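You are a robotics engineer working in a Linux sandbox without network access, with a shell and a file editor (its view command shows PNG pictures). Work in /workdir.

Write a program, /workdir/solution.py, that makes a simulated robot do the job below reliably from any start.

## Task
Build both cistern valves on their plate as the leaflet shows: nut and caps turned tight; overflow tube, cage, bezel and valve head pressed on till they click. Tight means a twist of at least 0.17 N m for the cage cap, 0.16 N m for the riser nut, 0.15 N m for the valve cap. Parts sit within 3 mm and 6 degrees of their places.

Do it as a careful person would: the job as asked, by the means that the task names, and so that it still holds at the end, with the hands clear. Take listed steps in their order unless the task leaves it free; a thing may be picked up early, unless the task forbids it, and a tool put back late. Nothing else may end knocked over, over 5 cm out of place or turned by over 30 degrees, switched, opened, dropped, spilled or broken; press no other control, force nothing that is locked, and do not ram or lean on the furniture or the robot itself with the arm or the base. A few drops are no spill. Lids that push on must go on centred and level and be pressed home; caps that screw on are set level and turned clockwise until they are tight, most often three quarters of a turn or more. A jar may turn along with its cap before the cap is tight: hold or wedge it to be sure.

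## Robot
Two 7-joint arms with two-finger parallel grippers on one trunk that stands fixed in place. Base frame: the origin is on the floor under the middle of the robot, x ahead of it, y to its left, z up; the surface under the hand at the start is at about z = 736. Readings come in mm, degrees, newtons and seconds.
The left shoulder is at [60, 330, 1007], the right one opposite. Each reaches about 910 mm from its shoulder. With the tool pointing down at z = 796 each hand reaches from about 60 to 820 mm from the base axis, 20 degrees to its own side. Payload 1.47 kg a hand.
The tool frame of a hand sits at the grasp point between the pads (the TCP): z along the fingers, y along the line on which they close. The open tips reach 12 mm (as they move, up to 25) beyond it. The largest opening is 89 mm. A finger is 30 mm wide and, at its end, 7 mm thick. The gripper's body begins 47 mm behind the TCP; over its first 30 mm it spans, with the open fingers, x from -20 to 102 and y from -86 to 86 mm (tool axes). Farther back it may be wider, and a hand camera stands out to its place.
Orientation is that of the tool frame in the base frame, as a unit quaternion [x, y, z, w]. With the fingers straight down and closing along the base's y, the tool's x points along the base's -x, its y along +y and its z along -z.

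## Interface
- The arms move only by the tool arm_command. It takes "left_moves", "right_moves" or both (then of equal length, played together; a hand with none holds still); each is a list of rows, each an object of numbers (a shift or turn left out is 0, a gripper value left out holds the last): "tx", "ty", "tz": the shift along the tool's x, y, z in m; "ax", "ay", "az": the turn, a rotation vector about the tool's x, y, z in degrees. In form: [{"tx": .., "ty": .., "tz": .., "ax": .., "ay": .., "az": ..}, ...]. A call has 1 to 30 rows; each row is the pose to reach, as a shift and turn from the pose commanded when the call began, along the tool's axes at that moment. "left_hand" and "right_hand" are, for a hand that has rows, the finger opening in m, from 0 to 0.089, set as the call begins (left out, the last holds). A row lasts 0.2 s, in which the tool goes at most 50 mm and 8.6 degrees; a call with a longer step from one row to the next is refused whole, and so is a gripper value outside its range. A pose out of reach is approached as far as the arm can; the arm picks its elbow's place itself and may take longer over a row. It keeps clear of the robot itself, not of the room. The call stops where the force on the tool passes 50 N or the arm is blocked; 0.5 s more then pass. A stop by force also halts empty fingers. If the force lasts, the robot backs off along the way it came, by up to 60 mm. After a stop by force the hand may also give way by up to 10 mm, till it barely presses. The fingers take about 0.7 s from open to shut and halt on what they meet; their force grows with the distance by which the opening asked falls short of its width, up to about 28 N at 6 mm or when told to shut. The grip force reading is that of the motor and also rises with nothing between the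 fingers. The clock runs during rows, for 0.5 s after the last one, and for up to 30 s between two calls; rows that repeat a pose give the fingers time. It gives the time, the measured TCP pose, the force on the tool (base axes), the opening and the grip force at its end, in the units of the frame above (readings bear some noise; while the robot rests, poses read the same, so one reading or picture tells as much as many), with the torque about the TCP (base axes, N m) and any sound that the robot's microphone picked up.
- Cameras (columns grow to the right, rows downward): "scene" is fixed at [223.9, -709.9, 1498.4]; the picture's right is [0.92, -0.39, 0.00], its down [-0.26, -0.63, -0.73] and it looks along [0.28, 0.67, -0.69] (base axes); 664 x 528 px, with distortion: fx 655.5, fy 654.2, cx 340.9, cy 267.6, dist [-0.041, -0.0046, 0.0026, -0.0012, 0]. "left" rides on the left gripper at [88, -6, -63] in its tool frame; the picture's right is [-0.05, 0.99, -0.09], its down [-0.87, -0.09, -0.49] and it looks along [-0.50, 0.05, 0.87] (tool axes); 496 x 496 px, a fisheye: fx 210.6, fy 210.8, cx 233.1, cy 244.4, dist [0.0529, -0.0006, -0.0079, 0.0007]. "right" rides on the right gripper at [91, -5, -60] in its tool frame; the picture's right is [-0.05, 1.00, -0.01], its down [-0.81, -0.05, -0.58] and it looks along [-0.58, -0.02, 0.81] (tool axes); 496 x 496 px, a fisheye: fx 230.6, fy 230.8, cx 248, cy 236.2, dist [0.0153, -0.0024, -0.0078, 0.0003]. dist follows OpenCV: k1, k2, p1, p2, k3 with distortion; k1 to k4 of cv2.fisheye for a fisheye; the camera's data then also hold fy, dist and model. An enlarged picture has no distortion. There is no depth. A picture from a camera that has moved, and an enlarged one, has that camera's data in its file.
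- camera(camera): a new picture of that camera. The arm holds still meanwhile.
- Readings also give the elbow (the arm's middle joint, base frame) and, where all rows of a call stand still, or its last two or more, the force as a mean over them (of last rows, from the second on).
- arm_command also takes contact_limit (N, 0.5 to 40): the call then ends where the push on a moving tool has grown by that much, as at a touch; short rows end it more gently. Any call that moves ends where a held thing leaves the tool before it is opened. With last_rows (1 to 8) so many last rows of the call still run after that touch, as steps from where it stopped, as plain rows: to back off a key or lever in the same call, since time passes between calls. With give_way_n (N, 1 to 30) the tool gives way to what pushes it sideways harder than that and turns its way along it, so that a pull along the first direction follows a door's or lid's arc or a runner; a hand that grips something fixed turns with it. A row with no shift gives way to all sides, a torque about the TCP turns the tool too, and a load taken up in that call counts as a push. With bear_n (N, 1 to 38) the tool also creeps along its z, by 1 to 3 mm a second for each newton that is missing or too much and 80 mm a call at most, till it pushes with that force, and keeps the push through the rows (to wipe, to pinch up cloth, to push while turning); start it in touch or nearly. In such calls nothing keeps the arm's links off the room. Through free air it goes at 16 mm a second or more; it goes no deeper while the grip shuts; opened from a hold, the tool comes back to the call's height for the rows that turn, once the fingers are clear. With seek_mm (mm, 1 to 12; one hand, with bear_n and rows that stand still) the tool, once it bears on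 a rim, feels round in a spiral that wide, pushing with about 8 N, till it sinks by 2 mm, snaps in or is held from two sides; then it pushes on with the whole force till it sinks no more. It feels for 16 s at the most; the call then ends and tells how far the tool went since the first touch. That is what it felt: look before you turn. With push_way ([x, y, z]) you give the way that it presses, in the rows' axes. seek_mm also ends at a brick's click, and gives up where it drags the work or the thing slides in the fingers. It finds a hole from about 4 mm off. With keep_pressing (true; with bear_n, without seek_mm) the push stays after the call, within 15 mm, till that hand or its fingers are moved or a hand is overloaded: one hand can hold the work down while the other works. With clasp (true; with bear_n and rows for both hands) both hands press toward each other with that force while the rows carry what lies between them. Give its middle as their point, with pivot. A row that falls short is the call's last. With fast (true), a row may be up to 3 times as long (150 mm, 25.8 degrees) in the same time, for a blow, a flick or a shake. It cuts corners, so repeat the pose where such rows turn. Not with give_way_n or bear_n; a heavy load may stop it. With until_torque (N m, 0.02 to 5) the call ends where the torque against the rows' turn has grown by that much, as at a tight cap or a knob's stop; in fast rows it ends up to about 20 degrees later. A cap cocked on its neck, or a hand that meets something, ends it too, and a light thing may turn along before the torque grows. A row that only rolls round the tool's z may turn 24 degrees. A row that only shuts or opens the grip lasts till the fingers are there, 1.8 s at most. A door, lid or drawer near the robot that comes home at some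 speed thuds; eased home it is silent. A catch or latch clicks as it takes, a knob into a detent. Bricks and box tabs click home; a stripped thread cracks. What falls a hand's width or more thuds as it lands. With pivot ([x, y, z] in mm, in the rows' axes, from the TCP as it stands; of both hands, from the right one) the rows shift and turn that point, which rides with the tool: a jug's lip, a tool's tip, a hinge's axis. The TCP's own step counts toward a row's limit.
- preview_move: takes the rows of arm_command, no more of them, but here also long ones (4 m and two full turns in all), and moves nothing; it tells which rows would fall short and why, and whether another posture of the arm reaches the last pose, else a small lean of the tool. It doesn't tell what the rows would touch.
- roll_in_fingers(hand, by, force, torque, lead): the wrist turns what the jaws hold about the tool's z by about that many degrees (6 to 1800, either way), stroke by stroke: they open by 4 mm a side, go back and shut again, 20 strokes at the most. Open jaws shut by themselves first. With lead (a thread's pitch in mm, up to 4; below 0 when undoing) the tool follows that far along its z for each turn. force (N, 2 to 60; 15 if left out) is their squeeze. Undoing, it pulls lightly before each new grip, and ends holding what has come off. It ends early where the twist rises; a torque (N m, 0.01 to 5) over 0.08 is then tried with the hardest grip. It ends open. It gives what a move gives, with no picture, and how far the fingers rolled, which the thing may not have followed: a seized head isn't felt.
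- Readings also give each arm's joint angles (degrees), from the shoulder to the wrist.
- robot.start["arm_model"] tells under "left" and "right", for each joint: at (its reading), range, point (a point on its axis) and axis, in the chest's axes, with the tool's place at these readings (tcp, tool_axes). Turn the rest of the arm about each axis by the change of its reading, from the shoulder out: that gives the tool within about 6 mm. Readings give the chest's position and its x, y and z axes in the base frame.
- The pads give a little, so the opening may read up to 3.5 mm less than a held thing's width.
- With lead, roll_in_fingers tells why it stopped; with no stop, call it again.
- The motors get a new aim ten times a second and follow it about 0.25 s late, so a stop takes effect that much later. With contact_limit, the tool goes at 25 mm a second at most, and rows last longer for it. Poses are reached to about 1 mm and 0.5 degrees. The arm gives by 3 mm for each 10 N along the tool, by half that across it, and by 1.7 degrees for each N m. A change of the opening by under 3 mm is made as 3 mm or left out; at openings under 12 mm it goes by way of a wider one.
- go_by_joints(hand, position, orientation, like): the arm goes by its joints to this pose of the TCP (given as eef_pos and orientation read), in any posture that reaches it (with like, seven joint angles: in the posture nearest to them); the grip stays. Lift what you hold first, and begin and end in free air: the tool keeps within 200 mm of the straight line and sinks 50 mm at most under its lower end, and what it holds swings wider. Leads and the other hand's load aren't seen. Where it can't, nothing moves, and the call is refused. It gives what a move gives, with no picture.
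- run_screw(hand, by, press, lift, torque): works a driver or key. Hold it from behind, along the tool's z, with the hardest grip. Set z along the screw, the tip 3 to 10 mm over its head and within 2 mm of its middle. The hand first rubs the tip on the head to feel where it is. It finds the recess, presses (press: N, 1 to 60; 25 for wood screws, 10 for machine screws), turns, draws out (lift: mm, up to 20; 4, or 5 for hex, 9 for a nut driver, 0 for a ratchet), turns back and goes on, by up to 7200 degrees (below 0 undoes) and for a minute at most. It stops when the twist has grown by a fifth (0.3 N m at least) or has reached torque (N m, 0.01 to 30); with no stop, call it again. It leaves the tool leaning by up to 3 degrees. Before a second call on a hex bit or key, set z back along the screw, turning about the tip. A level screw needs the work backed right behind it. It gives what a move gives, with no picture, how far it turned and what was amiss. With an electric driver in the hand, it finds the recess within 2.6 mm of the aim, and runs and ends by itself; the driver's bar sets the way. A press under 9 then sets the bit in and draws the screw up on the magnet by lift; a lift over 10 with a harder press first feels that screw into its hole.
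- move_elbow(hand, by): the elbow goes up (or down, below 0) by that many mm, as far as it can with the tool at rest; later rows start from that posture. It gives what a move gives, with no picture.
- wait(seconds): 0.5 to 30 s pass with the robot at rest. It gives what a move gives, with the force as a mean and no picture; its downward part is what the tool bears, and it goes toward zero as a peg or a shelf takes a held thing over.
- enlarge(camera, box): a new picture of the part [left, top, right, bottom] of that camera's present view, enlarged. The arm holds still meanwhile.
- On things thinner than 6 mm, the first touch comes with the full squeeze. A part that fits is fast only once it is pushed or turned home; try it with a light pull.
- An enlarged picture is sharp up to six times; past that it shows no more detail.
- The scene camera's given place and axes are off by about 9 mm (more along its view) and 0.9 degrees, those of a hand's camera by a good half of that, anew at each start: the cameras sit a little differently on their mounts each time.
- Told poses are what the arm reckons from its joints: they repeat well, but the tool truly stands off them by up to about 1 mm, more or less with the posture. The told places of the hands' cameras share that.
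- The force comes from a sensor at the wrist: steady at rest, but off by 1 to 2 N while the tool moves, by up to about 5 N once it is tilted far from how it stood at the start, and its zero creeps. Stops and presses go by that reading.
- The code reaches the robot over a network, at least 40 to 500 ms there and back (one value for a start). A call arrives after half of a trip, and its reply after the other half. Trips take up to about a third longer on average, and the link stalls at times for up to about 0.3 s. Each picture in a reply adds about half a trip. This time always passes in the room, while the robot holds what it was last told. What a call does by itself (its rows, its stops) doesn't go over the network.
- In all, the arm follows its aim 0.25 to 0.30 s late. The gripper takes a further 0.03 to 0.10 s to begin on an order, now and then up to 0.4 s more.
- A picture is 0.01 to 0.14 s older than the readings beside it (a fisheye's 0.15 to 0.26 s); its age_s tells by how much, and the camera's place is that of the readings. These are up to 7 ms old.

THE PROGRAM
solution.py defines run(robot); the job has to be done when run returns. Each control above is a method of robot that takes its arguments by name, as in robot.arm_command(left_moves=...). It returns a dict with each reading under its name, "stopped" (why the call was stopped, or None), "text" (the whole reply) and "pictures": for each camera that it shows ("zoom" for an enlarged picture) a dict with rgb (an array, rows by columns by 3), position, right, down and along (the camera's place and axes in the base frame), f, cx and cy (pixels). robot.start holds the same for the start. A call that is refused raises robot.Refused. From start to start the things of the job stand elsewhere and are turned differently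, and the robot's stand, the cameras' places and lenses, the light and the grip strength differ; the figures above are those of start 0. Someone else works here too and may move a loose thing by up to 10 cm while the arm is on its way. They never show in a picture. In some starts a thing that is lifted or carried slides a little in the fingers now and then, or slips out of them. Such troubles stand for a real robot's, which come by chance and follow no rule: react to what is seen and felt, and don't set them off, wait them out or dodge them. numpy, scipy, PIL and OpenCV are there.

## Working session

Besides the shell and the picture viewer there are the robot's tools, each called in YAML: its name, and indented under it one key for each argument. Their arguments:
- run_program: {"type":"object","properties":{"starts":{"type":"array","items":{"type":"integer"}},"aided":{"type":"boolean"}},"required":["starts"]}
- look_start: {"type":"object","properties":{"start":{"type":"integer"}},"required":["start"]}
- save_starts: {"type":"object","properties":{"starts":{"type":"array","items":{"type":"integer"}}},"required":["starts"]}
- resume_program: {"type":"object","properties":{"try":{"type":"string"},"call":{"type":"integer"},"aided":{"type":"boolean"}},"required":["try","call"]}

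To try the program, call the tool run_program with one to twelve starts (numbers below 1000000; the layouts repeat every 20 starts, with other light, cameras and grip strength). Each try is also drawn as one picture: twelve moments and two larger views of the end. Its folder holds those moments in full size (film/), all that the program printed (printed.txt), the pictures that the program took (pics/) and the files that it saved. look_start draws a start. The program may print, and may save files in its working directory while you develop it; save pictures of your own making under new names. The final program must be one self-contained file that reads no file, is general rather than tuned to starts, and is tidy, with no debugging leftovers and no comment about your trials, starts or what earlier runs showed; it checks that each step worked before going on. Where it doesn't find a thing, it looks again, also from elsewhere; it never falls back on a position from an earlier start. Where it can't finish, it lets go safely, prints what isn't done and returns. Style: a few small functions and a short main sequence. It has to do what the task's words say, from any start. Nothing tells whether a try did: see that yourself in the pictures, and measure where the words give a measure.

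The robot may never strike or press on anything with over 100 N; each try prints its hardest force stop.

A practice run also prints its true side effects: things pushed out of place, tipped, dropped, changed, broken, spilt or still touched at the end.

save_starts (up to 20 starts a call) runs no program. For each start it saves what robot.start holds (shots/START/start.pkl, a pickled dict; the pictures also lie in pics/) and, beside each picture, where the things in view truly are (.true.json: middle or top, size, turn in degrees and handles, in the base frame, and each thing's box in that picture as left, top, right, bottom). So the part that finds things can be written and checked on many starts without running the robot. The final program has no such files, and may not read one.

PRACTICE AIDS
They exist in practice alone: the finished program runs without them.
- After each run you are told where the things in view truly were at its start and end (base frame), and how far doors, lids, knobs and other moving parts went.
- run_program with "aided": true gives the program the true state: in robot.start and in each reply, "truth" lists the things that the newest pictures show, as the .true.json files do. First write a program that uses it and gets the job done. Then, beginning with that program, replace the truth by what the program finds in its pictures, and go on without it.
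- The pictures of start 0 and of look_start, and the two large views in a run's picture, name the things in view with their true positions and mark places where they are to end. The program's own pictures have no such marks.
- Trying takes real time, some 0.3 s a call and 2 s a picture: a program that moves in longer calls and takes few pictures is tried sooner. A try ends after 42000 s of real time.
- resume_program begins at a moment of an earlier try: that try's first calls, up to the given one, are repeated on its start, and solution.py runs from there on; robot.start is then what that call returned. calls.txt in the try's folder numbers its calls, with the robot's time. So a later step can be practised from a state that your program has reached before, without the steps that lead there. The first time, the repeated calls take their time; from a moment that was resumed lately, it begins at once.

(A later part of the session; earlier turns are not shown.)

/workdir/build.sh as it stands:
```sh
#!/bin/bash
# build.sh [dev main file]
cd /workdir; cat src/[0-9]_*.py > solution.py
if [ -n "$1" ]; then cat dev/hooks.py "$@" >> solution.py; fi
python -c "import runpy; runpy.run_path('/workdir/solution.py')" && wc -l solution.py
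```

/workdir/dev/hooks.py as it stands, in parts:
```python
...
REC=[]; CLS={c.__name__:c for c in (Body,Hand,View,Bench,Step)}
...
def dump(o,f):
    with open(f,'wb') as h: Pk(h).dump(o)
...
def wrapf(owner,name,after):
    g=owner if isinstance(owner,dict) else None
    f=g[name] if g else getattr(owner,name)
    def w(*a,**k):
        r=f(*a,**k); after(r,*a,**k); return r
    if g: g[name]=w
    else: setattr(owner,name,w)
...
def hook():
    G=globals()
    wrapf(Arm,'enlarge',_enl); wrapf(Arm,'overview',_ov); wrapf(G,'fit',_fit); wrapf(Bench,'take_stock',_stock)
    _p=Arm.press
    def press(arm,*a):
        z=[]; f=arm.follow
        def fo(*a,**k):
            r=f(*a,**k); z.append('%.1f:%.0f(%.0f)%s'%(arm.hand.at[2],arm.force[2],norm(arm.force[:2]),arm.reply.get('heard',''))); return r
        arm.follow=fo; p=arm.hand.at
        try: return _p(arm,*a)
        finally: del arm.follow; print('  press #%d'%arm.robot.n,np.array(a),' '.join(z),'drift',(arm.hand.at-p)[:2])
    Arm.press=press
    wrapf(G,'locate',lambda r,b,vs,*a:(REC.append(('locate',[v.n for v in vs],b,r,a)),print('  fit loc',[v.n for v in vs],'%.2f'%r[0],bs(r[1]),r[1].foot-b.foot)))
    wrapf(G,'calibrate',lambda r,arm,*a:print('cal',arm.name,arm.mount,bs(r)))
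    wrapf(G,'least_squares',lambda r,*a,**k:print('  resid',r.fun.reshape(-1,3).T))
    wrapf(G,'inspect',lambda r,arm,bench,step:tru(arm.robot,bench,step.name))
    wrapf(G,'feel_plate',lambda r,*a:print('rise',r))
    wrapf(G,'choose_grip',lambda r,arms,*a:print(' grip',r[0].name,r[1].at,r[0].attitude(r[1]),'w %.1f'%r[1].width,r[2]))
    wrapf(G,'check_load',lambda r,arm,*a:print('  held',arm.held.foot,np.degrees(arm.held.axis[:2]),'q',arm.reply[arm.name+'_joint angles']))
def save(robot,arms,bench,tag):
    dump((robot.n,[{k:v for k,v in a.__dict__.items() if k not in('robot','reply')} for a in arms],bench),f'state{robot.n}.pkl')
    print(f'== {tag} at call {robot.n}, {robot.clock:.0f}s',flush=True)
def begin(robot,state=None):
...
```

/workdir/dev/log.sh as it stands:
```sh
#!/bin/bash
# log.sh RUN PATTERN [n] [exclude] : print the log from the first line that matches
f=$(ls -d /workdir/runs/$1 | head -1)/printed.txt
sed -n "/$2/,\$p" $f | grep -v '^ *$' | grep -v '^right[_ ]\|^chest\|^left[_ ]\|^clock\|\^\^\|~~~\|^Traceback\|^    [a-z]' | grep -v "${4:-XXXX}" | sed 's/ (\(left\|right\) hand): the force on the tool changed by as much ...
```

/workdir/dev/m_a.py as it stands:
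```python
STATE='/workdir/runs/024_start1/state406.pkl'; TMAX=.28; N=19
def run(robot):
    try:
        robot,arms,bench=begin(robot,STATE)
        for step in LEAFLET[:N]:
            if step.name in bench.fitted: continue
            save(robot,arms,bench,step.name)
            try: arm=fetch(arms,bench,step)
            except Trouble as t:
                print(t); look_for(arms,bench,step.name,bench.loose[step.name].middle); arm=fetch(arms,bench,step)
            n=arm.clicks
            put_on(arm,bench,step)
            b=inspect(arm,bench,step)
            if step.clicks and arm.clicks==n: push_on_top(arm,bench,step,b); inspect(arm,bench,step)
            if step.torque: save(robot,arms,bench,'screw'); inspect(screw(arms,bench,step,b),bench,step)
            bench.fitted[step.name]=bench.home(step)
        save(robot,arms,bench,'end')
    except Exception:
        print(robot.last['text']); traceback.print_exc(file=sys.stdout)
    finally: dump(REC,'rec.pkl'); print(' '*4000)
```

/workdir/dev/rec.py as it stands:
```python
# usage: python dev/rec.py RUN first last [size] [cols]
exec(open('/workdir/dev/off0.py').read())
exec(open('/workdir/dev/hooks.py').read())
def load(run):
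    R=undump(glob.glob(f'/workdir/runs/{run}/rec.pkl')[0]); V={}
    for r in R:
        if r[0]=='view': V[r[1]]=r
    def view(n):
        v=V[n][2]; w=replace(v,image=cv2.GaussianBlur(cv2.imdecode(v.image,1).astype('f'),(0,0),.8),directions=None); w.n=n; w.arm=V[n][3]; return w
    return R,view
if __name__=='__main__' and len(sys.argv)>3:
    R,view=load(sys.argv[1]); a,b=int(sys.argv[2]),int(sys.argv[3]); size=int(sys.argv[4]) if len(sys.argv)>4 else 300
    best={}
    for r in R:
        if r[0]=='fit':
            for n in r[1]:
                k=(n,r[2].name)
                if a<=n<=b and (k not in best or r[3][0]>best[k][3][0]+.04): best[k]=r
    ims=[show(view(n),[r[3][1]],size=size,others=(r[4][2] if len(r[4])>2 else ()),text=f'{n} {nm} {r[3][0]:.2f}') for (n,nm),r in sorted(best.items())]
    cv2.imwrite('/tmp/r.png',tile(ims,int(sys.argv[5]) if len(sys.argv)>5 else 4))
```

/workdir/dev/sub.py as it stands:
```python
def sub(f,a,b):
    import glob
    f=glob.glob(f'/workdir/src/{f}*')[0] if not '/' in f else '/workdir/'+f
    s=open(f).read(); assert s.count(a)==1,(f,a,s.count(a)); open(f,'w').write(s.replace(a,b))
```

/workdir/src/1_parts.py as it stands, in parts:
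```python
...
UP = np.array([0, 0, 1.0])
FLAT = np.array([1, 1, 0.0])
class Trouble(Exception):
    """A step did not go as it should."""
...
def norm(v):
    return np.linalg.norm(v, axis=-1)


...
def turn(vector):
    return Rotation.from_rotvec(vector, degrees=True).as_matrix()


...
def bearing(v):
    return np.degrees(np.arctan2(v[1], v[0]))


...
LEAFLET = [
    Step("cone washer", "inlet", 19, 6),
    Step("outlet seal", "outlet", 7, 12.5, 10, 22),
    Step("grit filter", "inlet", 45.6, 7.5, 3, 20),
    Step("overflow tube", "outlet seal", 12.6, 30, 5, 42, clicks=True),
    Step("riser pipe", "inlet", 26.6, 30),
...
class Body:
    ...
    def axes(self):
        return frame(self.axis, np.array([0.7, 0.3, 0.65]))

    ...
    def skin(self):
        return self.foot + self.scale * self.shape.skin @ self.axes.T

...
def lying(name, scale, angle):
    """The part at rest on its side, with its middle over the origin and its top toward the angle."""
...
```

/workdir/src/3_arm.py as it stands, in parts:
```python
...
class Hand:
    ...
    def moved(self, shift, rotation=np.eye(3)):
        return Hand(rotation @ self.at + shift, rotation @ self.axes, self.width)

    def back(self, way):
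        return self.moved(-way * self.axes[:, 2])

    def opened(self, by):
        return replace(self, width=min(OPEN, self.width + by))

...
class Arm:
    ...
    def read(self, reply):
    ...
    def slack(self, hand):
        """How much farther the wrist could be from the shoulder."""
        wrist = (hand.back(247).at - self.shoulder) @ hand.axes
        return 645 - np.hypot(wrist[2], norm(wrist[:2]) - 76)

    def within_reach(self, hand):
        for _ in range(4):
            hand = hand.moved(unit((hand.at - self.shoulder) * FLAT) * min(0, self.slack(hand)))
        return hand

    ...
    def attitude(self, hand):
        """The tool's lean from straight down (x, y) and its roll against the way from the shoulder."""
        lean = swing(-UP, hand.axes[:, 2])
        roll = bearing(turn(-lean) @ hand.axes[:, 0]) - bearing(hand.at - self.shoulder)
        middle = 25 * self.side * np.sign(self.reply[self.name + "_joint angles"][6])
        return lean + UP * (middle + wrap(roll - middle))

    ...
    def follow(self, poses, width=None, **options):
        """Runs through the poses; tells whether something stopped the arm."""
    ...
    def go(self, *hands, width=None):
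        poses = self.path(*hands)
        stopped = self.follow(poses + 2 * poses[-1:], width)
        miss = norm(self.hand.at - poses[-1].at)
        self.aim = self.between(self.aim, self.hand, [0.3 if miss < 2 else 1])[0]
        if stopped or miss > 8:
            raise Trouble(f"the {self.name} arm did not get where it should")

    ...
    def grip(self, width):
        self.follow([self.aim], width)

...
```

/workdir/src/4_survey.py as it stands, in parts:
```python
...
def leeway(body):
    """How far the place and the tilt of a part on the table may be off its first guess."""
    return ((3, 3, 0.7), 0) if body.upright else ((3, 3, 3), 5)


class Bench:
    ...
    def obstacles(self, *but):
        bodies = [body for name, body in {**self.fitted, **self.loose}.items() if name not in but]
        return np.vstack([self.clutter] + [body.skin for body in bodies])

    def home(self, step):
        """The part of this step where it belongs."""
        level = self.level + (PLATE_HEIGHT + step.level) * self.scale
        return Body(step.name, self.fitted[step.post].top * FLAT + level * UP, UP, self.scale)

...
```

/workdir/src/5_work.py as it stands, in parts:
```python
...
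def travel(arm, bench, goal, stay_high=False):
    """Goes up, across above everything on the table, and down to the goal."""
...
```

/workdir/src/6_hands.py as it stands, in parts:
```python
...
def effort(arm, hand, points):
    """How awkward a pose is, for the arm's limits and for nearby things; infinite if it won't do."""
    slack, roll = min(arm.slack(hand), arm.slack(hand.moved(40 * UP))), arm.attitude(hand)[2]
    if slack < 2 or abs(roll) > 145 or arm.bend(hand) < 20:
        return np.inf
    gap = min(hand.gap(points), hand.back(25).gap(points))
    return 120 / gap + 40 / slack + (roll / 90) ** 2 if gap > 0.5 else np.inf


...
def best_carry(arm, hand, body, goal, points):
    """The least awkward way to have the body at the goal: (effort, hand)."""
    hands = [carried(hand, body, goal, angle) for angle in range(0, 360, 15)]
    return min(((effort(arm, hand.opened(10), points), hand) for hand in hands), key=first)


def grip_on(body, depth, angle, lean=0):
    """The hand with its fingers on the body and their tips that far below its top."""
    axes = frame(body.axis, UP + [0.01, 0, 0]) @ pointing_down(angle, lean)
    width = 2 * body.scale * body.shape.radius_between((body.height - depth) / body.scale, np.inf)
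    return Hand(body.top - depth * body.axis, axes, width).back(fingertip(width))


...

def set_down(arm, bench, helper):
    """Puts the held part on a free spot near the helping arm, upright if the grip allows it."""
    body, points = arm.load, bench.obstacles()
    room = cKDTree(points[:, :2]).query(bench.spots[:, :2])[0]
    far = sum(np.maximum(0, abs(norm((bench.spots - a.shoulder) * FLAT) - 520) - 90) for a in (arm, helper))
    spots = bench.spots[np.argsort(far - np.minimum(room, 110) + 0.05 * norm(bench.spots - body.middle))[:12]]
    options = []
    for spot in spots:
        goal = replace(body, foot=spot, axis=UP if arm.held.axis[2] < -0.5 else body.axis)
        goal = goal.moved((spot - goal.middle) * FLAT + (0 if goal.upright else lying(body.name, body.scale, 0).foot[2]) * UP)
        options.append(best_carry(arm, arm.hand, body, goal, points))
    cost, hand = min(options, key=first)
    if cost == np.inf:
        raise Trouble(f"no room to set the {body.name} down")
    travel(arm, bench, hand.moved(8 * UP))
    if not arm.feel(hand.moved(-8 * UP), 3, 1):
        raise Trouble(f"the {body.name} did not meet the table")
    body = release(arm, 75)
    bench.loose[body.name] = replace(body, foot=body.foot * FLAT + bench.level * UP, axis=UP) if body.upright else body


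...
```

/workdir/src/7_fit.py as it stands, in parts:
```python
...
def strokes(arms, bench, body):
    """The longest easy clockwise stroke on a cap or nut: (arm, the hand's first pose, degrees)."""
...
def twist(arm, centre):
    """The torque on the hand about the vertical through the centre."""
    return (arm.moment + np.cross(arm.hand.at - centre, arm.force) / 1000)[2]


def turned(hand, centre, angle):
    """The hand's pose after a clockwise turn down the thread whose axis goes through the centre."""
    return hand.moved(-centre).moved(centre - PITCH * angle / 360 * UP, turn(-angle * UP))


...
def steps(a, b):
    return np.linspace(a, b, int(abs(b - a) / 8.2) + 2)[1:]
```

resume_program:
  try: "024_start1"
  call: 406
  aided: true

```text
start 1: the program ran to its end; ended at 925 s after 130 calls; force stops 0; side effects: outlet cage is still touched; picture: runs/026_start1/film.png
truly, at the start (base frame, mm): outlet seal middle [369.0, -340.0, 740.0], turned -61.0 degrees; half flush float middle [668.0, -175.0, 744.0], turned 117.0 degrees; float spacer middle [528.0, -521.0, 740.0], turned 84.0 degrees; full flush float middle [597.0, -430.0, 740.0], turned -10.0 degrees; ring button middle [438.0, 221.0, 743.0], turned 143.0 degrees; centre button middle [321.0, -424.0, 744.0], turned 123.0 degrees; cone washer middle [548.0, 130.0, 735.0], turned 42.0 degrees; grit filter middle [707.0, 114.0, 742.0], turned -158.0 degrees; riser pipe middle [472.0, -191.0, 776.0], turned 167.0 degrees; float stop middle [663.0, -92.0, 738.0], turned 174.0 degrees; fill float middle [424.0, 132.0, 751.0], turned -77.0 degrees; diaphragm middle [607.0, -87.0, 739.0], turned 87.0 degrees; overflow tube middle [332.0, 98.0, 748.0], turned 176.0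 degrees; valve cage middle [777.0, 219.0, 764.0], turned -137.0 degrees; cage cap middle [385.0, 331.0, 743.0], turned 14.0 degrees; button bezel middle [399.0, -74.0, 745.0], turned 24.0 degrees
truly, at the end (base frame, mm): outlet seal middle [512.0, 19.0, 757.0], turned -33.0 degrees; half flush float middle [513.0, 20.0, 795.0], turned 72.0 degrees; float spacer middle [512.0, 20.0, 816.0], turned -141.0 degrees; full flush float middle [512.0, 19.0, 834.0], turned -56.0 degrees; ring button middle [438.0, 221.0, 743.0], turned 143.0 degrees; centre button middle [321.0, -424.0, 744.0], turned 123.0 degrees; riser pipe middle [504.0, -106.0, 813.0], turned 168.0 degrees; float stop middle [504.0, -106.0, 782.0], turned 41.0 degrees; fill float middle [504.0, -106.0, 809.0], turned -122.0 degrees; diaphragm middle [607.0, -87.0, 739.0], turned 87.0 degrees; overflow tube middle [512.0, 19.0, 806.0], turned -11.0 degrees; valve cage middle [321.0, -189.0, 860.0], turned -126.0 degrees; cage cap middle [385.0, 331.0, 743.0], turned 14.0 degrees; button bezel middle [399.0, -74.0, 745.0], turned 24.0 degrees; riser nut middle [504.0, -106.0, 764.0], turned 70.0 degrees; valve head middle [337.0, -50.0, 746.0], turned -32.0 degrees
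```

```bash
cd /workdir && dev/log.sh 026_start1 "==" 130 "fit \[\|held\|'contact_limit': 4"
```

```text
== float stop at call 406, 0s
 grip right [662.23 -91.15 762.92] [-0. 0. 138.37] w 32.9 14
 #409 ['right: row 17 (row 17: joint 1 at its end (1 is at the shoulder); short by 12.0 mm and 6.0 degrees)'] [175.5, -75.8, -91.8, 40.3, -79.2, 99.5, -110.7]
 #411 untwist right [20.8, -4.8, -2.6, 98.5, -0.4, 86.4, 0.1] None
 fit loc [415, 418] 0.87 float stop [661.91 -91.05 730.63] ax[0. -0.] s0.995 [-0.32 0.1 -0.53]
 #421 730s arm_ r {'right_hand': 0.0} 1 [662.7, -91.1, 763.1] F [-0.3, -0.1, -0.1] M [0.02, -0.07, -0.01] w 31.6 27.8 
 fit loc [423] 0.80 float stop [661.6 -90.67 760.04] ax[0.35 -0.12] s0.995 [0.24 -0.17 0.08]
 fit loc [426, 429] 0.81 riser pipe [503.73 -105.1 767.83] ax[-0.12 -0.19] s0.995 [-0.85 0.99 -0.39]
 fit loc [430] 0.83 float stop [504.79 -106.07 877.85] ax[0.05 -0.12] s0.995 [-0.14 -0.02 0.01]
 #432 748s arm_ r {'cl': 3} 22 [503.6, -105.2, 838.6] F [-0.5, -0.3, 0.2] M [0.06, -0.11, 0.01] w 31.6 27.4 
 #433 751s arm_ r {'cl': 3} 11 [504.1, -105.8, 813.0] F [-0.6, 0.0, -0.2] M [0.0, -0.1, 0.0] w 31.6 27.6 
 put_on [0.7 -0.1 5.76] low 5.5 rise 82.9
 fit loc [436] 0.75 float stop [503.55 -105.09 775.94] ax[-0.03 0.47] s0.995 [-0.12 0.04 1.05]
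 after 0.75 col 2.4 [-0.12 0.04 1.05] level 34.4
 TRUE float stop [504.0, -106.0, 782.0] yaw 41.0 tilt 0 levels [33.41 47.47]
== full flush float at call 436, 754s
 grip right [596.76 -417.96 761.57] [-25. 0. 99.31] w 42.1 14
 fit loc [439, 442] 0.83 full flush float [597.16 -429.56 730.65] ax[-0. 0.] s0.995 [0.41 0.62 -0.64]
 #445 768s arm_ r {'right_hand': 0.0} 1 [597.0, -417.0, 761.1] F [-0.1, -0.5, -0.1] M [0.08, -0.04, 0.0] w 41.5 28.0 
 fit loc [447] 0.76 full flush float [597.35 -429.22 760.95] ax[-0.05 -0.14] s0.995 [-0.04 0.06 -0.05]
 #450 781s arm_ r {'cl': 3} 17 [334.4, 30.5, 761.3] F [-0.2, 0.0, 0.3] M [0.01, -0.06, 0.02] w 41.5 27.4 stop 13
 grip right [334.4 18.04 759.53] [0. 0. 38.25] w 42.1 14
 fit loc [455, 458] 0.87 full flush float [334.48 18.27 730.99] ax[-0. 0.] s0.995 [0.08 0.22 -0.8 ]
 #461 801s arm_ r {'right_hand': 0.0} 1 [334.1, 17.7, 758.5] F [-0.4, -0.2, -0.2] M [0.05, -0.1, 0.0] w 41.5 27.6 
 fit loc [463] 0.79 full flush float [334.13 19.34 761.14] ax[0.19 0.15] s0.995 [0.01 0.4 -0.12]
 fit loc [466, 469] 0.65 overflow tube [511.4 19.8 754.13] ax[-0.05 0.05] s0.995 [-0.11 -0.2 -0.16]
 fit loc [470] 0.85 full flush float [511.65 19.68 877.92] ax[0.03 0.19] s0.995 [-0.16 0.1 -0.02]
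 #472 818s arm_ r {'cl': 3} 22 [510.9, 19.1, 852.5] F [-0.3, 0.0, 0.1] M [0.01, -0.07, 0.0] w 41.5 27.5 stop 22
 press #475 [4. 848.34] 852.4:3(1) 852.4:6(2) 852.5:0(0) drift [-0.1 0.2]
 put_on [0.11 0.14 0.15] low -4.0 rise 33.0
 fit loc [478] 0.84 full flush float [511.13 19.8 824.71] ax[0.12 0.61] s0.995 [-0.13 -0.11 0.05]
 after 0.84 col 0.8 [-0.13 -0.11 0.05] level 83.4
 TRUE full flush float [512.0, 19.0, 834.0] yaw -56.0 tilt 0 levels [83.64 100.72]
== fill float at call 478, 823s
 grip right [422.96 131.87 769.69] [-0. -0. 38.16] w 51.7 14
 fit loc [481, 484] 0.82 fill float [422.37 133.05 731.02] ax[0. 0.] s0.995 [-0.59 1.17 -1.37]
 #487 842s arm_ r {'right_hand': 0.0} 1 [422.3, 133.4, 769.2] F [-0.4, -0.1, 0.0] M [0.04, -0.08, 0.0] w 51.1 27.7 
 fit loc [489] 0.84 fill float [422.57 132.7 760.58] ax[-0.15 0.19] s0.995 [0.11 -0.15 0.07]
 fit loc [492, 495] 0.84 riser pipe [504.02 -105.08 768.43] ax[-0.23 -0.24] s0.995 [0.3 0. 0.21]
 fit loc [496] 0.86 fill float [502.98 -105.78 878.5 ] ax[0.01 0.05] s0.995 [-0.11 0.15 0.93]
 #498 860s arm_ r {'cl': 3} 22 [503.6, -105.4, 845.5] F [-0.6, -0.2, -0.5] M [0.05, -0.12, 0.01] w 51.1 27.4 
 #499 863s arm_ r {'cl': 3} 15 [503.4, -105.6, 826.7] F [-0.1, -0.4, 0.1] M [0.07, -0.05, 0.0] w 51.1 28.0 stop 13
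 press #502 [4. 821.33] 826.6:4(2) 826.5:7(2) 826.7:0(1) drift [-0.1 0.2]
 put_on [-0.64 -0.26 1.37] low -4.0 rise 69.7
 fit loc [505] 0.71 fill float [503.59 -105.33 789.26] ax[-0.11 0.06] s0.995 [-0.27 -0.08 1.13]
 after 0.71 col 0.2 [-0.27 -0.08 1.13] level 47.7
 TRUE fill float [504.0, -106.0, 809.0] yaw -122.0 tilt 0 levels [47.47 87.66]
== valve cage at call 505, 869s
 grip left [761.01 211.03 770.57] [-25.17 1.65 45.67] w 49.8 14
 fit loc [510, 513] 0.41 valve cage [819.96 256.6 775.73] ax[-0.72 -0.66 -0.21] s0.995 [1.98 -3.02 -0.81]
 #516 890s arm_ l {'left_hand': 0.0} 1 [762.6, 208.8, 771.5] F [-1.3, -0.1, 2.3] M [-0.07, 0.01, 0.07] w 49.9 27.4 
 fit loc [518] 0.50 valve cage [820.41 255.92 803.14] ax[-0.72 -0.66 -0.21] s0.995 [0.29 -0.36 -0.81]
 #521 904s arm_ l {'cl': 3} 17 [298.0, -185.2, 771.7] F [-0.6, -1.2, 0.0] M [0.13, -0.02, 0.02] w 49.9 26.7 stop 15
 grip left [284.2 -181.74 766.58] [-25.35 -39.8 34.27] w 49.8 14
 fit loc [526, 529] 0.47 valve cage [359.65 -228.25 775.41] ax[-0.83 0.52 -0.21] s0.995 [0.88 0.41 0.41]
 #532 919s arm_ l {'left_hand': 0.0} 1 [285.0, -182.0, 767.3] F [-0.4, -0.7, -0.6] M [0.09, -0.13, 0.1] w 49.9 27.8 
 fit loc [534] 0.38 valve cage [359.16 -228.03 806.11] ax[-0.83 0.52 -0.22] s0.995 [-0.16 0. 0.6 ]
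 #535 ['left row 11 (row 11: the arm would meet the other arm; short by 3.0 mm and 8.0 degrees)'] [69.7, 19.9, 7.3, 113.7, -56.2, 52.9, 39.3]
 #536 ['left row 1 (row 1: the arm would meet the other arm; short by 24.0 mm and 0.0 degrees)'] [69.7, 19.9, 7.3, 113.8, -56.2, 52.9, 39.4]
the left arm did not get where it should
 line 1311, in run
 line 1072, in fetch
 line 1056, in set_down
 line 807, in travel
 line 588, in go
<run_path>.Trouble: the left arm did not get where it should
During handling of the above exception, another exception occurred:
 line 1313, in run
KeyError: 'valve cage'
```

```bash
cd /workdir && python dev/rec.py 026_start1 510 534 400 3
```

```text
(no output)
```

View /tmp/r.png

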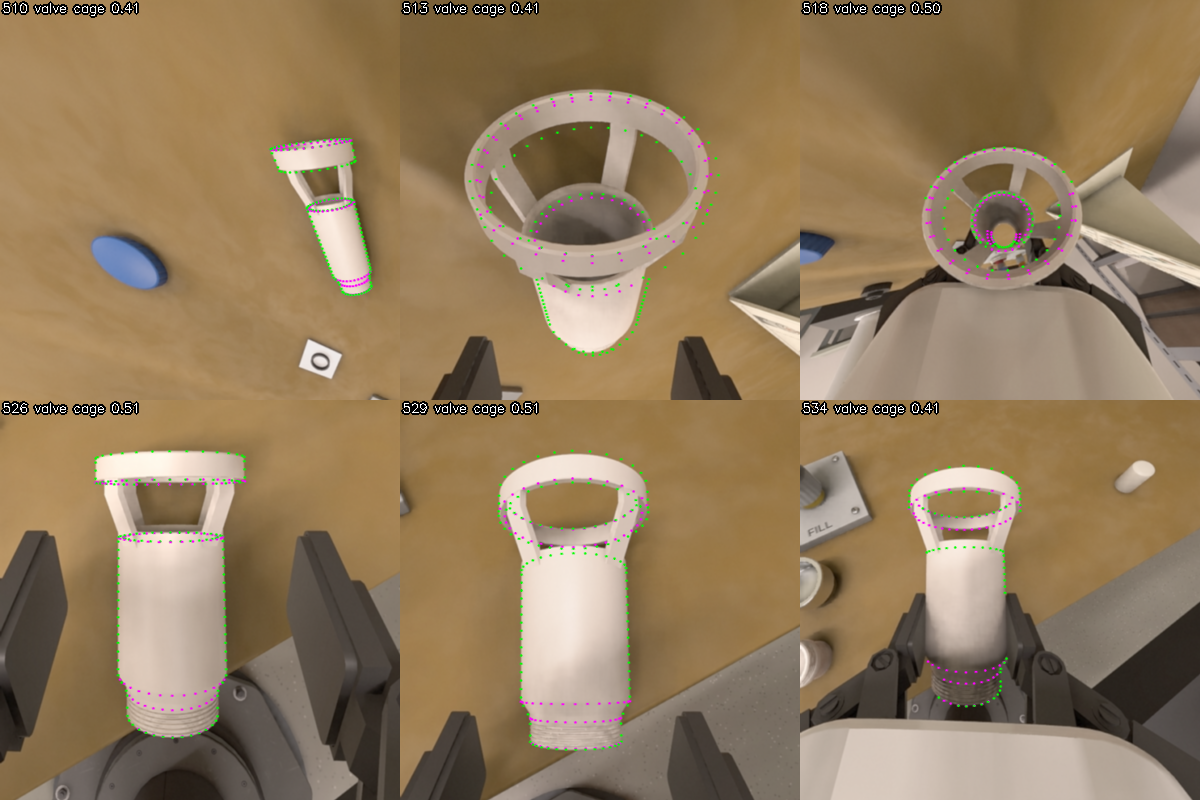

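```bash
cd /workdir && cat > /tmp/e.py <<'EOF'
exec(open('dev/sub.py').read())
sub('3_','''    def within_reach(self''','''    def leeway(self, hand):
        """How much nearer the wrist could come to the trunk or to the other arm's shoulder."""
        wrist = hand.back(247).at[:2]
        return min(norm(wrist) - 240, norm(wrist - self.shoulder[:2] * [1, -1]) - 360, norm(wrist - self.shoulder[:2]) - 170)

    def within_reach(self''')
sub('6_','''    slack, roll = min(arm.slack(hand), arm.slack(hand.moved(40 * UP))), arm.attitude(hand)[2]''','''    slack, roll = min(arm.slack(hand), arm.slack(hand.moved(40 * UP)), arm.leeway(hand)), arm.attitude(hand)[2]''')
s=open('src/6_hands.py').read()
a,b=s.index('def set_down('),s.index('    travel(arm, bench, hand.moved(8 * UP))')
s=s[:a]+'''def choose_spot(arm, bench, helper):
    """The hand's pose that leaves its part on the table where the helper can take it, upright if the grip allows."""
    body, points = arm.load, bench.obstacles()
    tree = cKDTree(points[:, :2])
    far = sum(np.maximum(0, abs(norm((bench.spots - a.shoulder) * FLAT) - 520) - 90) for a in (arm, helper))
    spots = bench.spots[np.argsort(far - np.minimum(tree.query(bench.spots[:, :2])[0], 110) + 0.05 * norm(bench.spots - body.middle))]
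    best = np.inf, None
    for count, spot in enumerate(spots[:400]):
        if arm.held.axis[2] < -0.5:
            goal = replace(body, foot=spot, axis=UP)
            cost, hand = best_carry(arm, arm.hand, body, goal, points)
            ways = [(cost, hand, goal, [grip_on(goal, 10, angle) for angle in range(0, 360, 60)])]
        else:
            goals = [lying(body.name, body.scale, angle).moved(spot) for angle in range(0, 360, 30)]
            hands = [arm.hand.moved(-body.middle).moved(goal.middle, turn((bearing(goal.axis) - bearing(body.axis)) * UP)) for goal in goals]
            ways = [(effort(arm, hand.opened(10), points), hand, goal, [grip_on(goal, 0.31 * goal.height, 0, -45)])
                    for goal, hand in zip(goals, hands)]
        for cost, hand, goal, next_grips in ways:
            room = tree.query(goal.skin[:, :2])[0].min()
            if cost < np.inf and room > 8:
                cost += 200 / room + min(effort(helper, grip.opened(14), points) for grip in next_grips)
                best = min(best, (cost, hand), key=first)
        if best[0] < 8 + count / 2:
            return best[1]
    raise Trouble(f"no room to set the {body.name} down")


def set_down(arm, bench, helper):
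    hand = choose_spot(arm, bench, helper)
'''+s[b:]
open('src/6_hands.py','w').write(s)
sub('dev/m_a.py',"024_start1/state406","026_start1/state505")
sub('dev/hooks.py',"    wrapf(G,'feel_plate'","    wrapf(G,'choose_spot',lambda r,arm,*a:print(' spot',r.at,arm.attitude(r)))\n    wrapf(G,'feel_plate'")
EOF
python /tmp/e.py && ./build.sh dev/m_a.py
```

```text
1344 solution.py
```

resume_program:
  try: "026_start1"
  call: 505
  aided: true

```text
start 1: the program ran to its end; ended at 1372 s after 248 calls; force stops 0; side effects: the hand isn't clear of outlet head; picture: runs/027_start1/film.png
truly, at the start (base frame, mm): outlet seal middle [369.0, -340.0, 740.0], turned -61.0 degrees; half flush float middle [668.0, -175.0, 744.0], turned 117.0 degrees; float spacer middle [528.0, -521.0, 740.0], turned 84.0 degrees; full flush float middle [597.0, -430.0, 740.0], turned -10.0 degrees; ring button middle [438.0, 221.0, 743.0], turned 143.0 degrees; centre button middle [321.0, -424.0, 744.0], turned 123.0 degrees; cone washer middle [548.0, 130.0, 735.0], turned 42.0 degrees; grit filter middle [707.0, 114.0, 742.0], turned -158.0 degrees; riser pipe middle [472.0, -191.0, 776.0], turned 167.0 degrees; float stop middle [663.0, -92.0, 738.0], turned 174.0 degrees; fill float middle [424.0, 132.0, 751.0], turned -77.0 degrees; diaphragm middle [607.0, -87.0, 739.0], turned 87.0 degrees; overflow tube middle [332.0, 98.0, 748.0], turned 176.0 degrees; valve cage middle [777.0, 219.0, 764.0], turned -137.0 degrees; cage cap middle [385.0, 331.0, 743.0], turned 14.0 degrees; button bezel middle [399.0, -74.0, 745.0], turned 24.0 degrees
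truly, at the end (base frame, mm): outlet seal middle [512.0, 19.0, 757.0], turned -33.0 degrees; ring button middle [438.0, 221.0, 743.0], turned 143.0 degrees; centre button middle [321.0, -424.0, 744.0], turned 123.0 degrees; riser pipe middle [504.0, -105.0, 813.0], turned 167.0 degrees; float stop middle [504.0, -106.0, 782.0], turned 41.0 degrees; fill float middle [504.0, -105.0, 809.0], turned -124.0 degrees; diaphragm middle [607.0, -87.0, 739.0], turned 87.0 degrees; overflow tube middle [512.0, 19.0, 806.0], turned -11.0 degrees; valve cage middle [513.0, 19.0, 809.0], turned 31.0 degrees; cage cap middle [513.0, 19.0, 869.0], turned -165.0 degrees; button bezel middle [399.0, -74.0, 745.0], turned 24.0 degrees; riser nut middle [504.0, -106.0, 764.0], turned 70.0 degrees; valve head middle [504.0, -105.0, 859.0], turned -33.0 degrees; valve cap middle [625.0, 386.0, 740.0], turned -85.0 degrees; tube holder middle [601.0, 188.0, 738.0], turned -90.0 degrees; leaflet middle [836.0, -158.0, 858.0], turned -98.0 degrees
```

```bash
cd /workdir && dev/log.sh 027_start1 "==" 130 "fit \[\|held\|'contact_limit': 4"
```

```text
== valve cage at call 505, 0s
 grip left [761.01 211.03 770.57] [-25.17 1.65 45.67] w 49.8 14
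 fit loc [510, 513] 0.41 valve cage [819.49 256.75 776.36] ax[-0.71 -0.67 -0.21] s0.995 [1.51 -2.87 -0.18]
 #516 888s arm_ l {'left_hand': 0.0} 1 [762.3, 208.8, 769.9] F [-1.0, -0.6, -0.8] M [0.04, -0.14, 0.11] w 49.9 27.7 
 fit loc [518] 0.38 valve cage [819.3 256.83 804.92] ax[-0.72 -0.67 -0.21] s0.995 [0.13 -0.01 -1.75]
 spot [352.54 59.08 772.27] [7.72 24.18 -24.63]
 #521 902s arm_ l {'cl': 3} 16 [353.4, 59.1, 770.6] F [-0.7, -1.0, 0.0] M [0.08, -0.07, -0.01] w 49.9 27.6 stop 12
 grip left [343.45 68.9 766.95] [-40.97 -23.16 -17.19] w 49.8 14
 fit loc [526, 529] 0.49 valve cage [389.4 -9.25 775.89] ax[-0.49 0.85 -0.2 ] s0.995 [1.9 -1.82 0.71]
 #532 918s arm_ l {'left_hand': 0.0} 1 [345.2, 67.3, 768.6] F [-0.3, -1.0, -0.3] M [0.05, -0.1, 0.13] w 49.9 27.9 
 fit loc [534] 0.44 valve cage [388.7 -9.01 805.81] ax[-0.49 0.85 -0.2 ] s0.995 [-0.78 -0.37 0.22]
 spot [384.3 28.22 819.81] [-53.37 13.95 118.73]
 #538 933s arm_ l {'cl': 3} 16 [384.5, 28.1, 817.4] F [-0.3, -0.6, 0.0] M [-0.01, -0.01, 0.14] w 49.9 27.7 stop 13
 grip left [382.58 17.84 826.51] [0. 0. 4.06] w 49.8 14
 fit loc [543, 546] 0.48 valve cage [380.64 16.83 731.39] ax[-0. -0.] s0.995 [-1.94 -1.02 -0.4 ]
 #549 956s arm_ l {'left_hand': 0.0} 1 [380.8, 16.8, 825.7] F [-0.8, -0.4, 0.0] M [0.07, -0.13, 0.03] w 49.9 28.1 
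 fit loc [551] 0.40 valve cage [379.8 16.17 761.63] ax[0.23 0.12] s0.995 [-0.4 -0.41 -0. ]
 fit loc [554, 557] 0.51 seat [512.95 18.04 741.59] ax[0. 0.] s0.995 [1.65 -1.78 -0.15]
 fit loc [558] 0.51 valve cage [511.61 20. 872.42] ax[0.41 -0.21] s0.995 [-0.09 0.23 -5.01]
 #560 971s arm_ l {'cl': 3} 22 [513.5, 19.0, 907.9] F [-0.6, -0.5, -0.5] M [0.08, -0.1, 0.03] w 49.9 27.5 
 #561 976s arm_ l {'cl': 3} 22 [512.9, 19.3, 856.5] F [-0.6, -0.6, -0.9] M [0.09, -0.1, 0.04] w 49.9 28.0 
 #562 979s arm_ l {'cl': 3} 10 [513.4, 19.0, 845.9] F [-0.5, -0.8, 0.0] M [0.13, -0.06, 0.03] w 49.9 27.9 stop 10
 press #572 [28. 845.09] 845.8:2(1) 845.7:2(1) 845.6:4(1) 845.6:4(1) 845.6:6(1) 845.6:5(1) 845.6:7(1) 845.6:6(1) 845.5:8(1) 845.6:1(1) drift [0.1 0. ]
 put_on [0.63 0.14 -3.49] low -4.0 rise 108.0
 fit loc [575] 0.53 valve cage [512.38 18.67 751.25] ax[0.59 -0.27] s0.995 [-0.73 0.26 1.54]
 after 0.53 col 0.9 [-0.73 0.26 1.54] level 9.5
 TRUE valve cage [512.0, 19.0, 810.0] yaw 76.0 tilt 0 levels [10.31 127.84]
 #578 997s arm_ l {'cl': 3} 15 [513.5, 18.0, 892.9] F [-0.8, -0.4, 0.3] M [0.08, -0.11, 0.03] w 32.9 0.0 stop 12
 #585 1004s arm_ l {} 1 [513.4, 17.3, 891.8] F [-5.5, 1.4, 20.2] M [0.19, 0.22, 0.12] w 30.0 6.2 {'heard': 'snap'}
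 press #586 [46. 887.06] 892.8:3(1) 892.8:5(0) 892.6:8(2) 892.5:11(2) 892.4:14(2) 892.3:15(2) 891.8:20(6)snap 891.9:0(0) drift [-0.3 0.3]
 #588 1008s arm_ l {'left_hand': 0.0815} 1 [513.2, 18.8, 922.3] F [-0.3, -0.2, -0.6] M [0.04, -0.05, 0.02] w 81.1 0.1 
 fit loc [589] 0.54 valve cage [512.65 18.58 750.5 ] ax[0.65 -0.07] s0.995 [-0.46 0.17 0.8 ]
 after 0.54 col 0.9 [-0.46 0.17 0.8 ] level 8.8
 TRUE valve cage [513.0, 19.0, 809.0] yaw 76.0 tilt 0 levels [8.3 126.83]
== valve head at call 589, 1008s
 grip left [336.13 -49.83 769.58] [-0. -0. 3.98] w 36.2 14
 fit loc [592, 595] 0.63 valve head [337.93 -51.28 731.72] ax[0. -0.] s0.995 [1.8 -1.45 -0.87]
 #598 1024s arm_ l {'left_hand': 0.0} 1 [337.6, -50.8, 768.3] F [-0.3, -0.6, -0.4] M [0.09, -0.05, 0.03] w 36.4 27.6 
 fit loc [600] 0.55 valve head [337.75 -50.94 760.66] ax[0.15 -0.32] s0.995 [-0.32 -0.04 -0.99]
 fit loc [603, 606] 0.71 riser pipe [505.54 -106.77 767.32] ax[-0.34 -0.07] s0.995 [1.51 -1.69 -0.9 ]
 fit loc [607] 0.71 valve head [503.51 -105.69 877.37] ax[0.25 -0.03] s0.995 [-0.18 -0.12 0.01]
 #609 1037s arm_ l {'cl': 3} 17 [505.5, -106.7, 891.8] F [0.0, -0.7, 0.0] M [0.13, -0.01, 0.03] w 36.4 28.5 stop 11
 #610 1054s arm_ l {'bear_n': 6, 'seek_mm': 4} 3 [505.8, -107.1, 887.7] F [-2.2, 0.1, 7.1] M [0.15, -0.02, 0.03] w 36.4 27.3 {'the left tool went since the first touch': [0.3, -0.2, -4.0]}
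 #611 1056s arm_ l {'cl': 3} 7 [505.2, -106.4, 887.2] F [-0.5, -0.7, 0.1] M [0.12, -0.04, 0.02] w 36.4 27.9 stop 4
 #624 1068s arm_ l {} 1 [505.3, -106.6, 880.7] F [0.1, -0.5, 22.8] M [0.22, 0.04, 0.04] w 36.4 27.7 {'heard': 'snap'}
 press #625 [28. 878.41] 887.2:3(1) 887.2:6(2) 887.1:8(1) 886.9:11(2) 886.7:13(2) 886.5:15(2) 886.2:16(2) 885.9:19(2) 885.7:20(3) 885.5:22(2) 885.2:25(2) 885.1:26(3) 880.7:23(1)snap 880.6:0(2) drift [-0.3 0.5]
 put_on [-0.01 0.37 -1.81] low -4.0 rise 13.1
 fit loc [628] 0.78 valve head [504.79 -106.28 843.6 ] ax[0.36 -0.38] s0.995 [-0.03 0.41 -1.08]
 after 0.78 col 0.1 [-0.03 0.41 -1.08] level 102.3
 TRUE valve head [504.0, -105.0, 859.0] yaw -33.0 tilt 0 levels [102.72 131.86]
== cage cap at call 628, 1072s
 grip left [384.31 325.96 758.72] [9.85 -1.74 80.71] w 49.7 14
 fit loc [631, 634] 0.65 cage cap [385.85 331.38 729.46] ax[0. 0.] s0.995 [0.76 1.01 -0.97]
 #637 1087s arm_ l {'left_hand': 0.0} 1 [384.3, 326.3, 757.6] F [-0.6, -1.0, -0.4] M [0.18, -0.09, 0.01] w 49.9 27.8 
 fit loc [639] 0.46 cage cap [385.55 330.46 759.35] ax[0.01 0.18] s0.995 [0.27 0.34 -0.08]
 spot [360.12 22.25 760.02] [-9.29 4.17 -69.47]
 #643 1101s arm_ l {'cl': 3} 16 [359.8, 22.3, 757.5] F [-0.5, -0.3, -0.6] M [0.05, -0.08, 0.06] w 49.9 28.4 stop 14
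 grip left [357.64 18.02 757.34] [0. -0. -3.65] w 49.7 14
 fit loc [648, 651] 0.76 cage cap [357.61 16.08 730.37] ax[-0. 0.] s0.995 [-0.03 -1.94 -1.42]
 #654 1124s arm_ l {'left_hand': 0.0} 1 [358.0, 16.6, 755.0] F [-0.1, -1.3, -0.3] M [0.22, -0.03, 0.03] w 49.6 28.0 
 fit loc [656] 0.79 cage cap [357.2 16.22 760.71] ax[0.01 -0.02] s0.995 [-0.11 -0.35 -0.07]
 fit loc [659, 662] 0.72 valve cage [513.05 18.67 749.56] ax[0.3 -0.23] s0.995 [-0.06 0.26 -0.15]
 fit loc [663] 0.78 cage cap [513.15 18.53 886.1 ] ax[-0.07 -0.05] s0.995 [-0.17 -0.15 -0. ]
 #665 1137s arm_ l {'cl': 3} 15 [514.3, 18.5, 885.0] F [-0.5, -0.7, -0.3] M [0.16, -0.04, 0.04] w 49.6 27.6 stop 11
 press #668 [4. 876.42] 885.0:3(2) 885.0:6(4) 885.0:0(1) drift [0. 0.]
 put_on [0.28 -0.15 4.58] low -4.0 rise 11.0
 fit loc [671] 0.83 cage cap [513.79 18.36 859.52] ax[0.18 0.01] s0.995 [0.03 0.14 4. ]
 after 0.83 col 0.9 [0.03 0.14 4. ] level 118.3
 TRUE cage cap [513.0, 19.0, 873.0] yaw -165.0 tilt 0 levels [119.8 143.91]
== screw at call 671, 1142s
 strokes left [0. 0. 94.49] 180
 #676 1156s arm_ l {'until_torque': 0.2} 22 [514.0, 18.3, 884.8] F [0.3, 0.7, 2.0] M [0.16, -0.21, 0.04] w 49.9 27.5 {'heard': 'pop'}
 h 4.0 a 180 tw -0.00 [0.3 0.7 2. ]
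 h 3.0 a 180 tw 0.02 [-0.7 -0.5 1.9]
 h 2.0 a 180 tw 0.02 [-0.5 -0.2 2.4]
 h 1.0 a 180 tw 0.03 [-0.5 -1. 1.8]
 h 0.0 a 180 tw 0.04 [-0.2 0.1 2.6]
 h -1.0 a 180 tw 0.01 [-0.5 -0.6 2.1]
 h -2.0 a 180 tw 0.02 [0.6 -0.4 2.2]
 h -3.0 a 180 tw 0.05 [-0.2 -0.7 2.2]
 h -4.0 a 180 tw 0.05 [-0.2 -0.1 2.6]
 h -5.0 a 180 tw 0.06 [-1.2 0.3 4.3]
 h -6.0 a 180 tw 0.05 [0. 0.2 2.2]
 h -7.0 a 180 tw 0.07 [-0.9 0.6 2.3]
 h -8.0 a 180 tw 0.05 [-0.2 -0.2 2.1]
 h -9.0 a 180 tw 0.05 [-0.4 -0.4 2. ]
 h -10.0 a 180 tw 0.10 [-0.5 0.6 3.9]
 h -11.0 a 180 tw 0.02 [-0.3 -0.8 2.2]
 line 1339, in run
 line 1235, in screw
<run_path>.Trouble: the cage cap does not get tight
```

```bash
cd /workdir && cat > dev/m_x.py <<'EOF'
def run(robot):
    try:
        robot,arms,bench=begin(robot,'/workdir/runs/027_start1/state671.pkl')
        step=LEAFLET[13]; home=bench.home(step); body=home.moved(5*UP)
        arm, start, stroke = strokes(arms, bench, home)
        robot.quiet=True
        def watch():
            robot.camera(camera='scene')
            print(' truth',[(x['name'],x['yaw'],x['tilt'],x['foot_top_z']) for x in (robot.last.get('truth') or []) if 'cage' in str(x)])
        start = start.moved(body.foot - home.foot).opened(10)
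        def done(h): return (bearing(start.axes[:,1])-bearing(h.axes[:,1])+20)%360-20
        travel(arm,bench,start.moved(20*UP))
        for k in range(8):
            arm.go(start)
            idle,rest = twist(arm, home.foot),arm.force
            arm.grip(0); L=[]; tight=False
            while done(arm.aim)<175:
                t=twist(arm, home.foot)-idle
                arm.follow([turned(arm.aim, arm.aim.at, a).moved(.1*(arm.force-rest)*FLAT) for a in ((2,) if t>.1 else (5,10,15))])
                L.append('%.0f:%.2f(%.0f)%s'%(done(arm.hand),twist(arm, home.foot)-idle,norm((arm.force-rest)[:2]),arm.reply.get('heard','')))
                if t>.3: tight=True
                if t>.7: break
            print('   ',*L,arm.aim.at-start.at)
            arm.grip(start.width); start=start.moved(-UP)
            arm.follow([turned(arm.aim, arm.aim.at, -angle) for angle in steps(0,done(arm.aim))])
            watch()
            if tight: break
        save(robot,arms,bench,'end')
    except Trouble:
        print(robot.last['text']); traceback.print_exc(file=sys.stdout)
    finally: dump(REC,'rec.pkl'); print(' '*4000)
EOF
./build.sh dev/m_x.py
```

```text
1355 solution.py
```

resume_program:
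  try: "027_start1"
  call: 671
  aided: true

```text
start 1: the program ran to its end; ended at 1258 s after 83 calls; force stops 0; side effects: the hand isn't clear of outlet head; picture: runs/028_start1/film.png
truly, at the start (base frame, mm): outlet seal middle [369.0, -340.0, 740.0], turned -61.0 degrees; half flush float middle [668.0, -175.0, 744.0], turned 117.0 degrees; float spacer middle [528.0, -521.0, 740.0], turned 84.0 degrees; full flush float middle [597.0, -430.0, 740.0], turned -10.0 degrees; ring button middle [438.0, 221.0, 743.0], turned 143.0 degrees; centre button middle [321.0, -424.0, 744.0], turned 123.0 degrees; cone washer middle [548.0, 130.0, 735.0], turned 42.0 degrees; grit filter middle [707.0, 114.0, 742.0], turned -158.0 degrees; riser pipe middle [472.0, -191.0, 776.0], turned 167.0 degrees; float stop middle [663.0, -92.0, 738.0], turned 174.0 degrees; fill float middle [424.0, 132.0, 751.0], turned -77.0 degrees; diaphragm middle [607.0, -87.0, 739.0], turned 87.0 degrees; overflow tube middle [332.0, 98.0, 748.0], turned 176.0 degrees; valve cage middle [777.0, 219.0, 764.0], turned -137.0 degrees; cage cap middle [385.0, 331.0, 743.0], turned 14.0 degrees; button bezel middle [399.0, -74.0, 745.0], turned 24.0 degrees
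truly, at the end (base frame, mm): outlet seal middle [512.0, 19.0, 757.0], turned -33.0 degrees; half flush float middle [513.0, 19.0, 795.0], turned 72.0 degrees; float spacer middle [512.0, 19.0, 816.0], turned -141.0 degrees; full flush float middle [513.0, 18.0, 834.0], turned -56.0 degrees; ring button middle [438.0, 221.0, 743.0], turned 143.0 degrees; centre button middle [321.0, -424.0, 744.0], turned 123.0 degrees; riser pipe middle [504.0, -105.0, 813.0], turned 167.0 degrees; float stop middle [504.0, -106.0, 782.0], turned 41.0 degrees; fill float middle [504.0, -105.0, 809.0], turned -124.0 degrees; diaphragm middle [607.0, -87.0, 739.0], turned 87.0 degrees; overflow tube middle [512.0, 19.0, 806.0], turned -11.0 degrees; valve cage middle [513.0, 19.0, 809.0], turned 76.0 degrees; cage cap middle [513.0, 19.0, 869.0], turned -136.0 degrees; button bezel middle [399.0, -74.0, 745.0], turned 24.0 degrees; riser nut middle [504.0, -106.0, 764.0], turned 70.0 degrees; valve head middle [504.0, -105.0, 859.0], turned -33.0 degrees
```

```bash
cd /workdir && grep -v '^ *$' runs/028_start1/printed.txt | cut -c1-700 | head -50; python dev/rec.py 027_start1 543 575 400 4
```

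```text
    15:0.03(3) 30:0.02(1) 45:0.03(1) 60:0.04(1) 75:0.03(1) 90:0.03(1) 105:0.03(1) 120:0.02(0) 135:0.04(1) 150:0.04(0) 165:0.03(1) 180:0.04(1) [ 0.14  0.99 -0.82]
 truth [('valve cage', 76.0, 0, [750.0, 868.0]), ('cage cap', 15.0, 0, [860.0, 884.0])]
    15:0.01(0) 30:0.03(0) 45:0.02(0) 60:0.04(3) 75:0.03(2) 90:0.03(0) 105:0.03(4) 120:0.03(1) 135:0.02(2) 150:0.03(1) 165:0.04(2) 180:0.03(1) [-0.27  1.3  -1.12]
 truth [('valve cage', 76.0, 0, [750.0, 868.0]), ('cage cap', -165.0, 0, [859.0, 883.0])]
    15:0.01(2) 30:0.03(4) 45:0.01(0) 60:0.04(3) 75:0.03(3) 90:0.01(0) 105:0.04(3) 120:-0.00(0) 135:0.03(3) 150:0.03(2) 165:0.03(3) 180:0.04(3) [-0.46  1.69 -1.27]
 truth [('valve cage', 76.0, 0, [750.0, 868.0]), ('cage cap', 15.0, 0, [858.0, 882.0])]
    15:0.04(3) 30:0.04(0) 45:0.03(0) 60:0.04(1) 75:0.04(3) 90:0.03(1) 105:0.02(0) 120:0.02(0) 135:0.19(0) 137:0.21(0) 139:0.24(0) 141:0.26(0) 142:0.29(1) 144:0.31(1) 146:0.31(0) 148:0.32(0) 150:0.30(0) 152:0.59(0) 154:0.50(2) 156:0.46(2) 159:0.35(1) 160:0.31(0) 162:0.66(1) 163:0.82(1) 166:0.81(0) [-0.06  1.53 -1.14]
 truth [('valve cage', 76.0, 0, [750.0, 868.0]), ('cage cap', -136.0, 0, [857.0, 881.0])]
== end at call 754, 1258s
```

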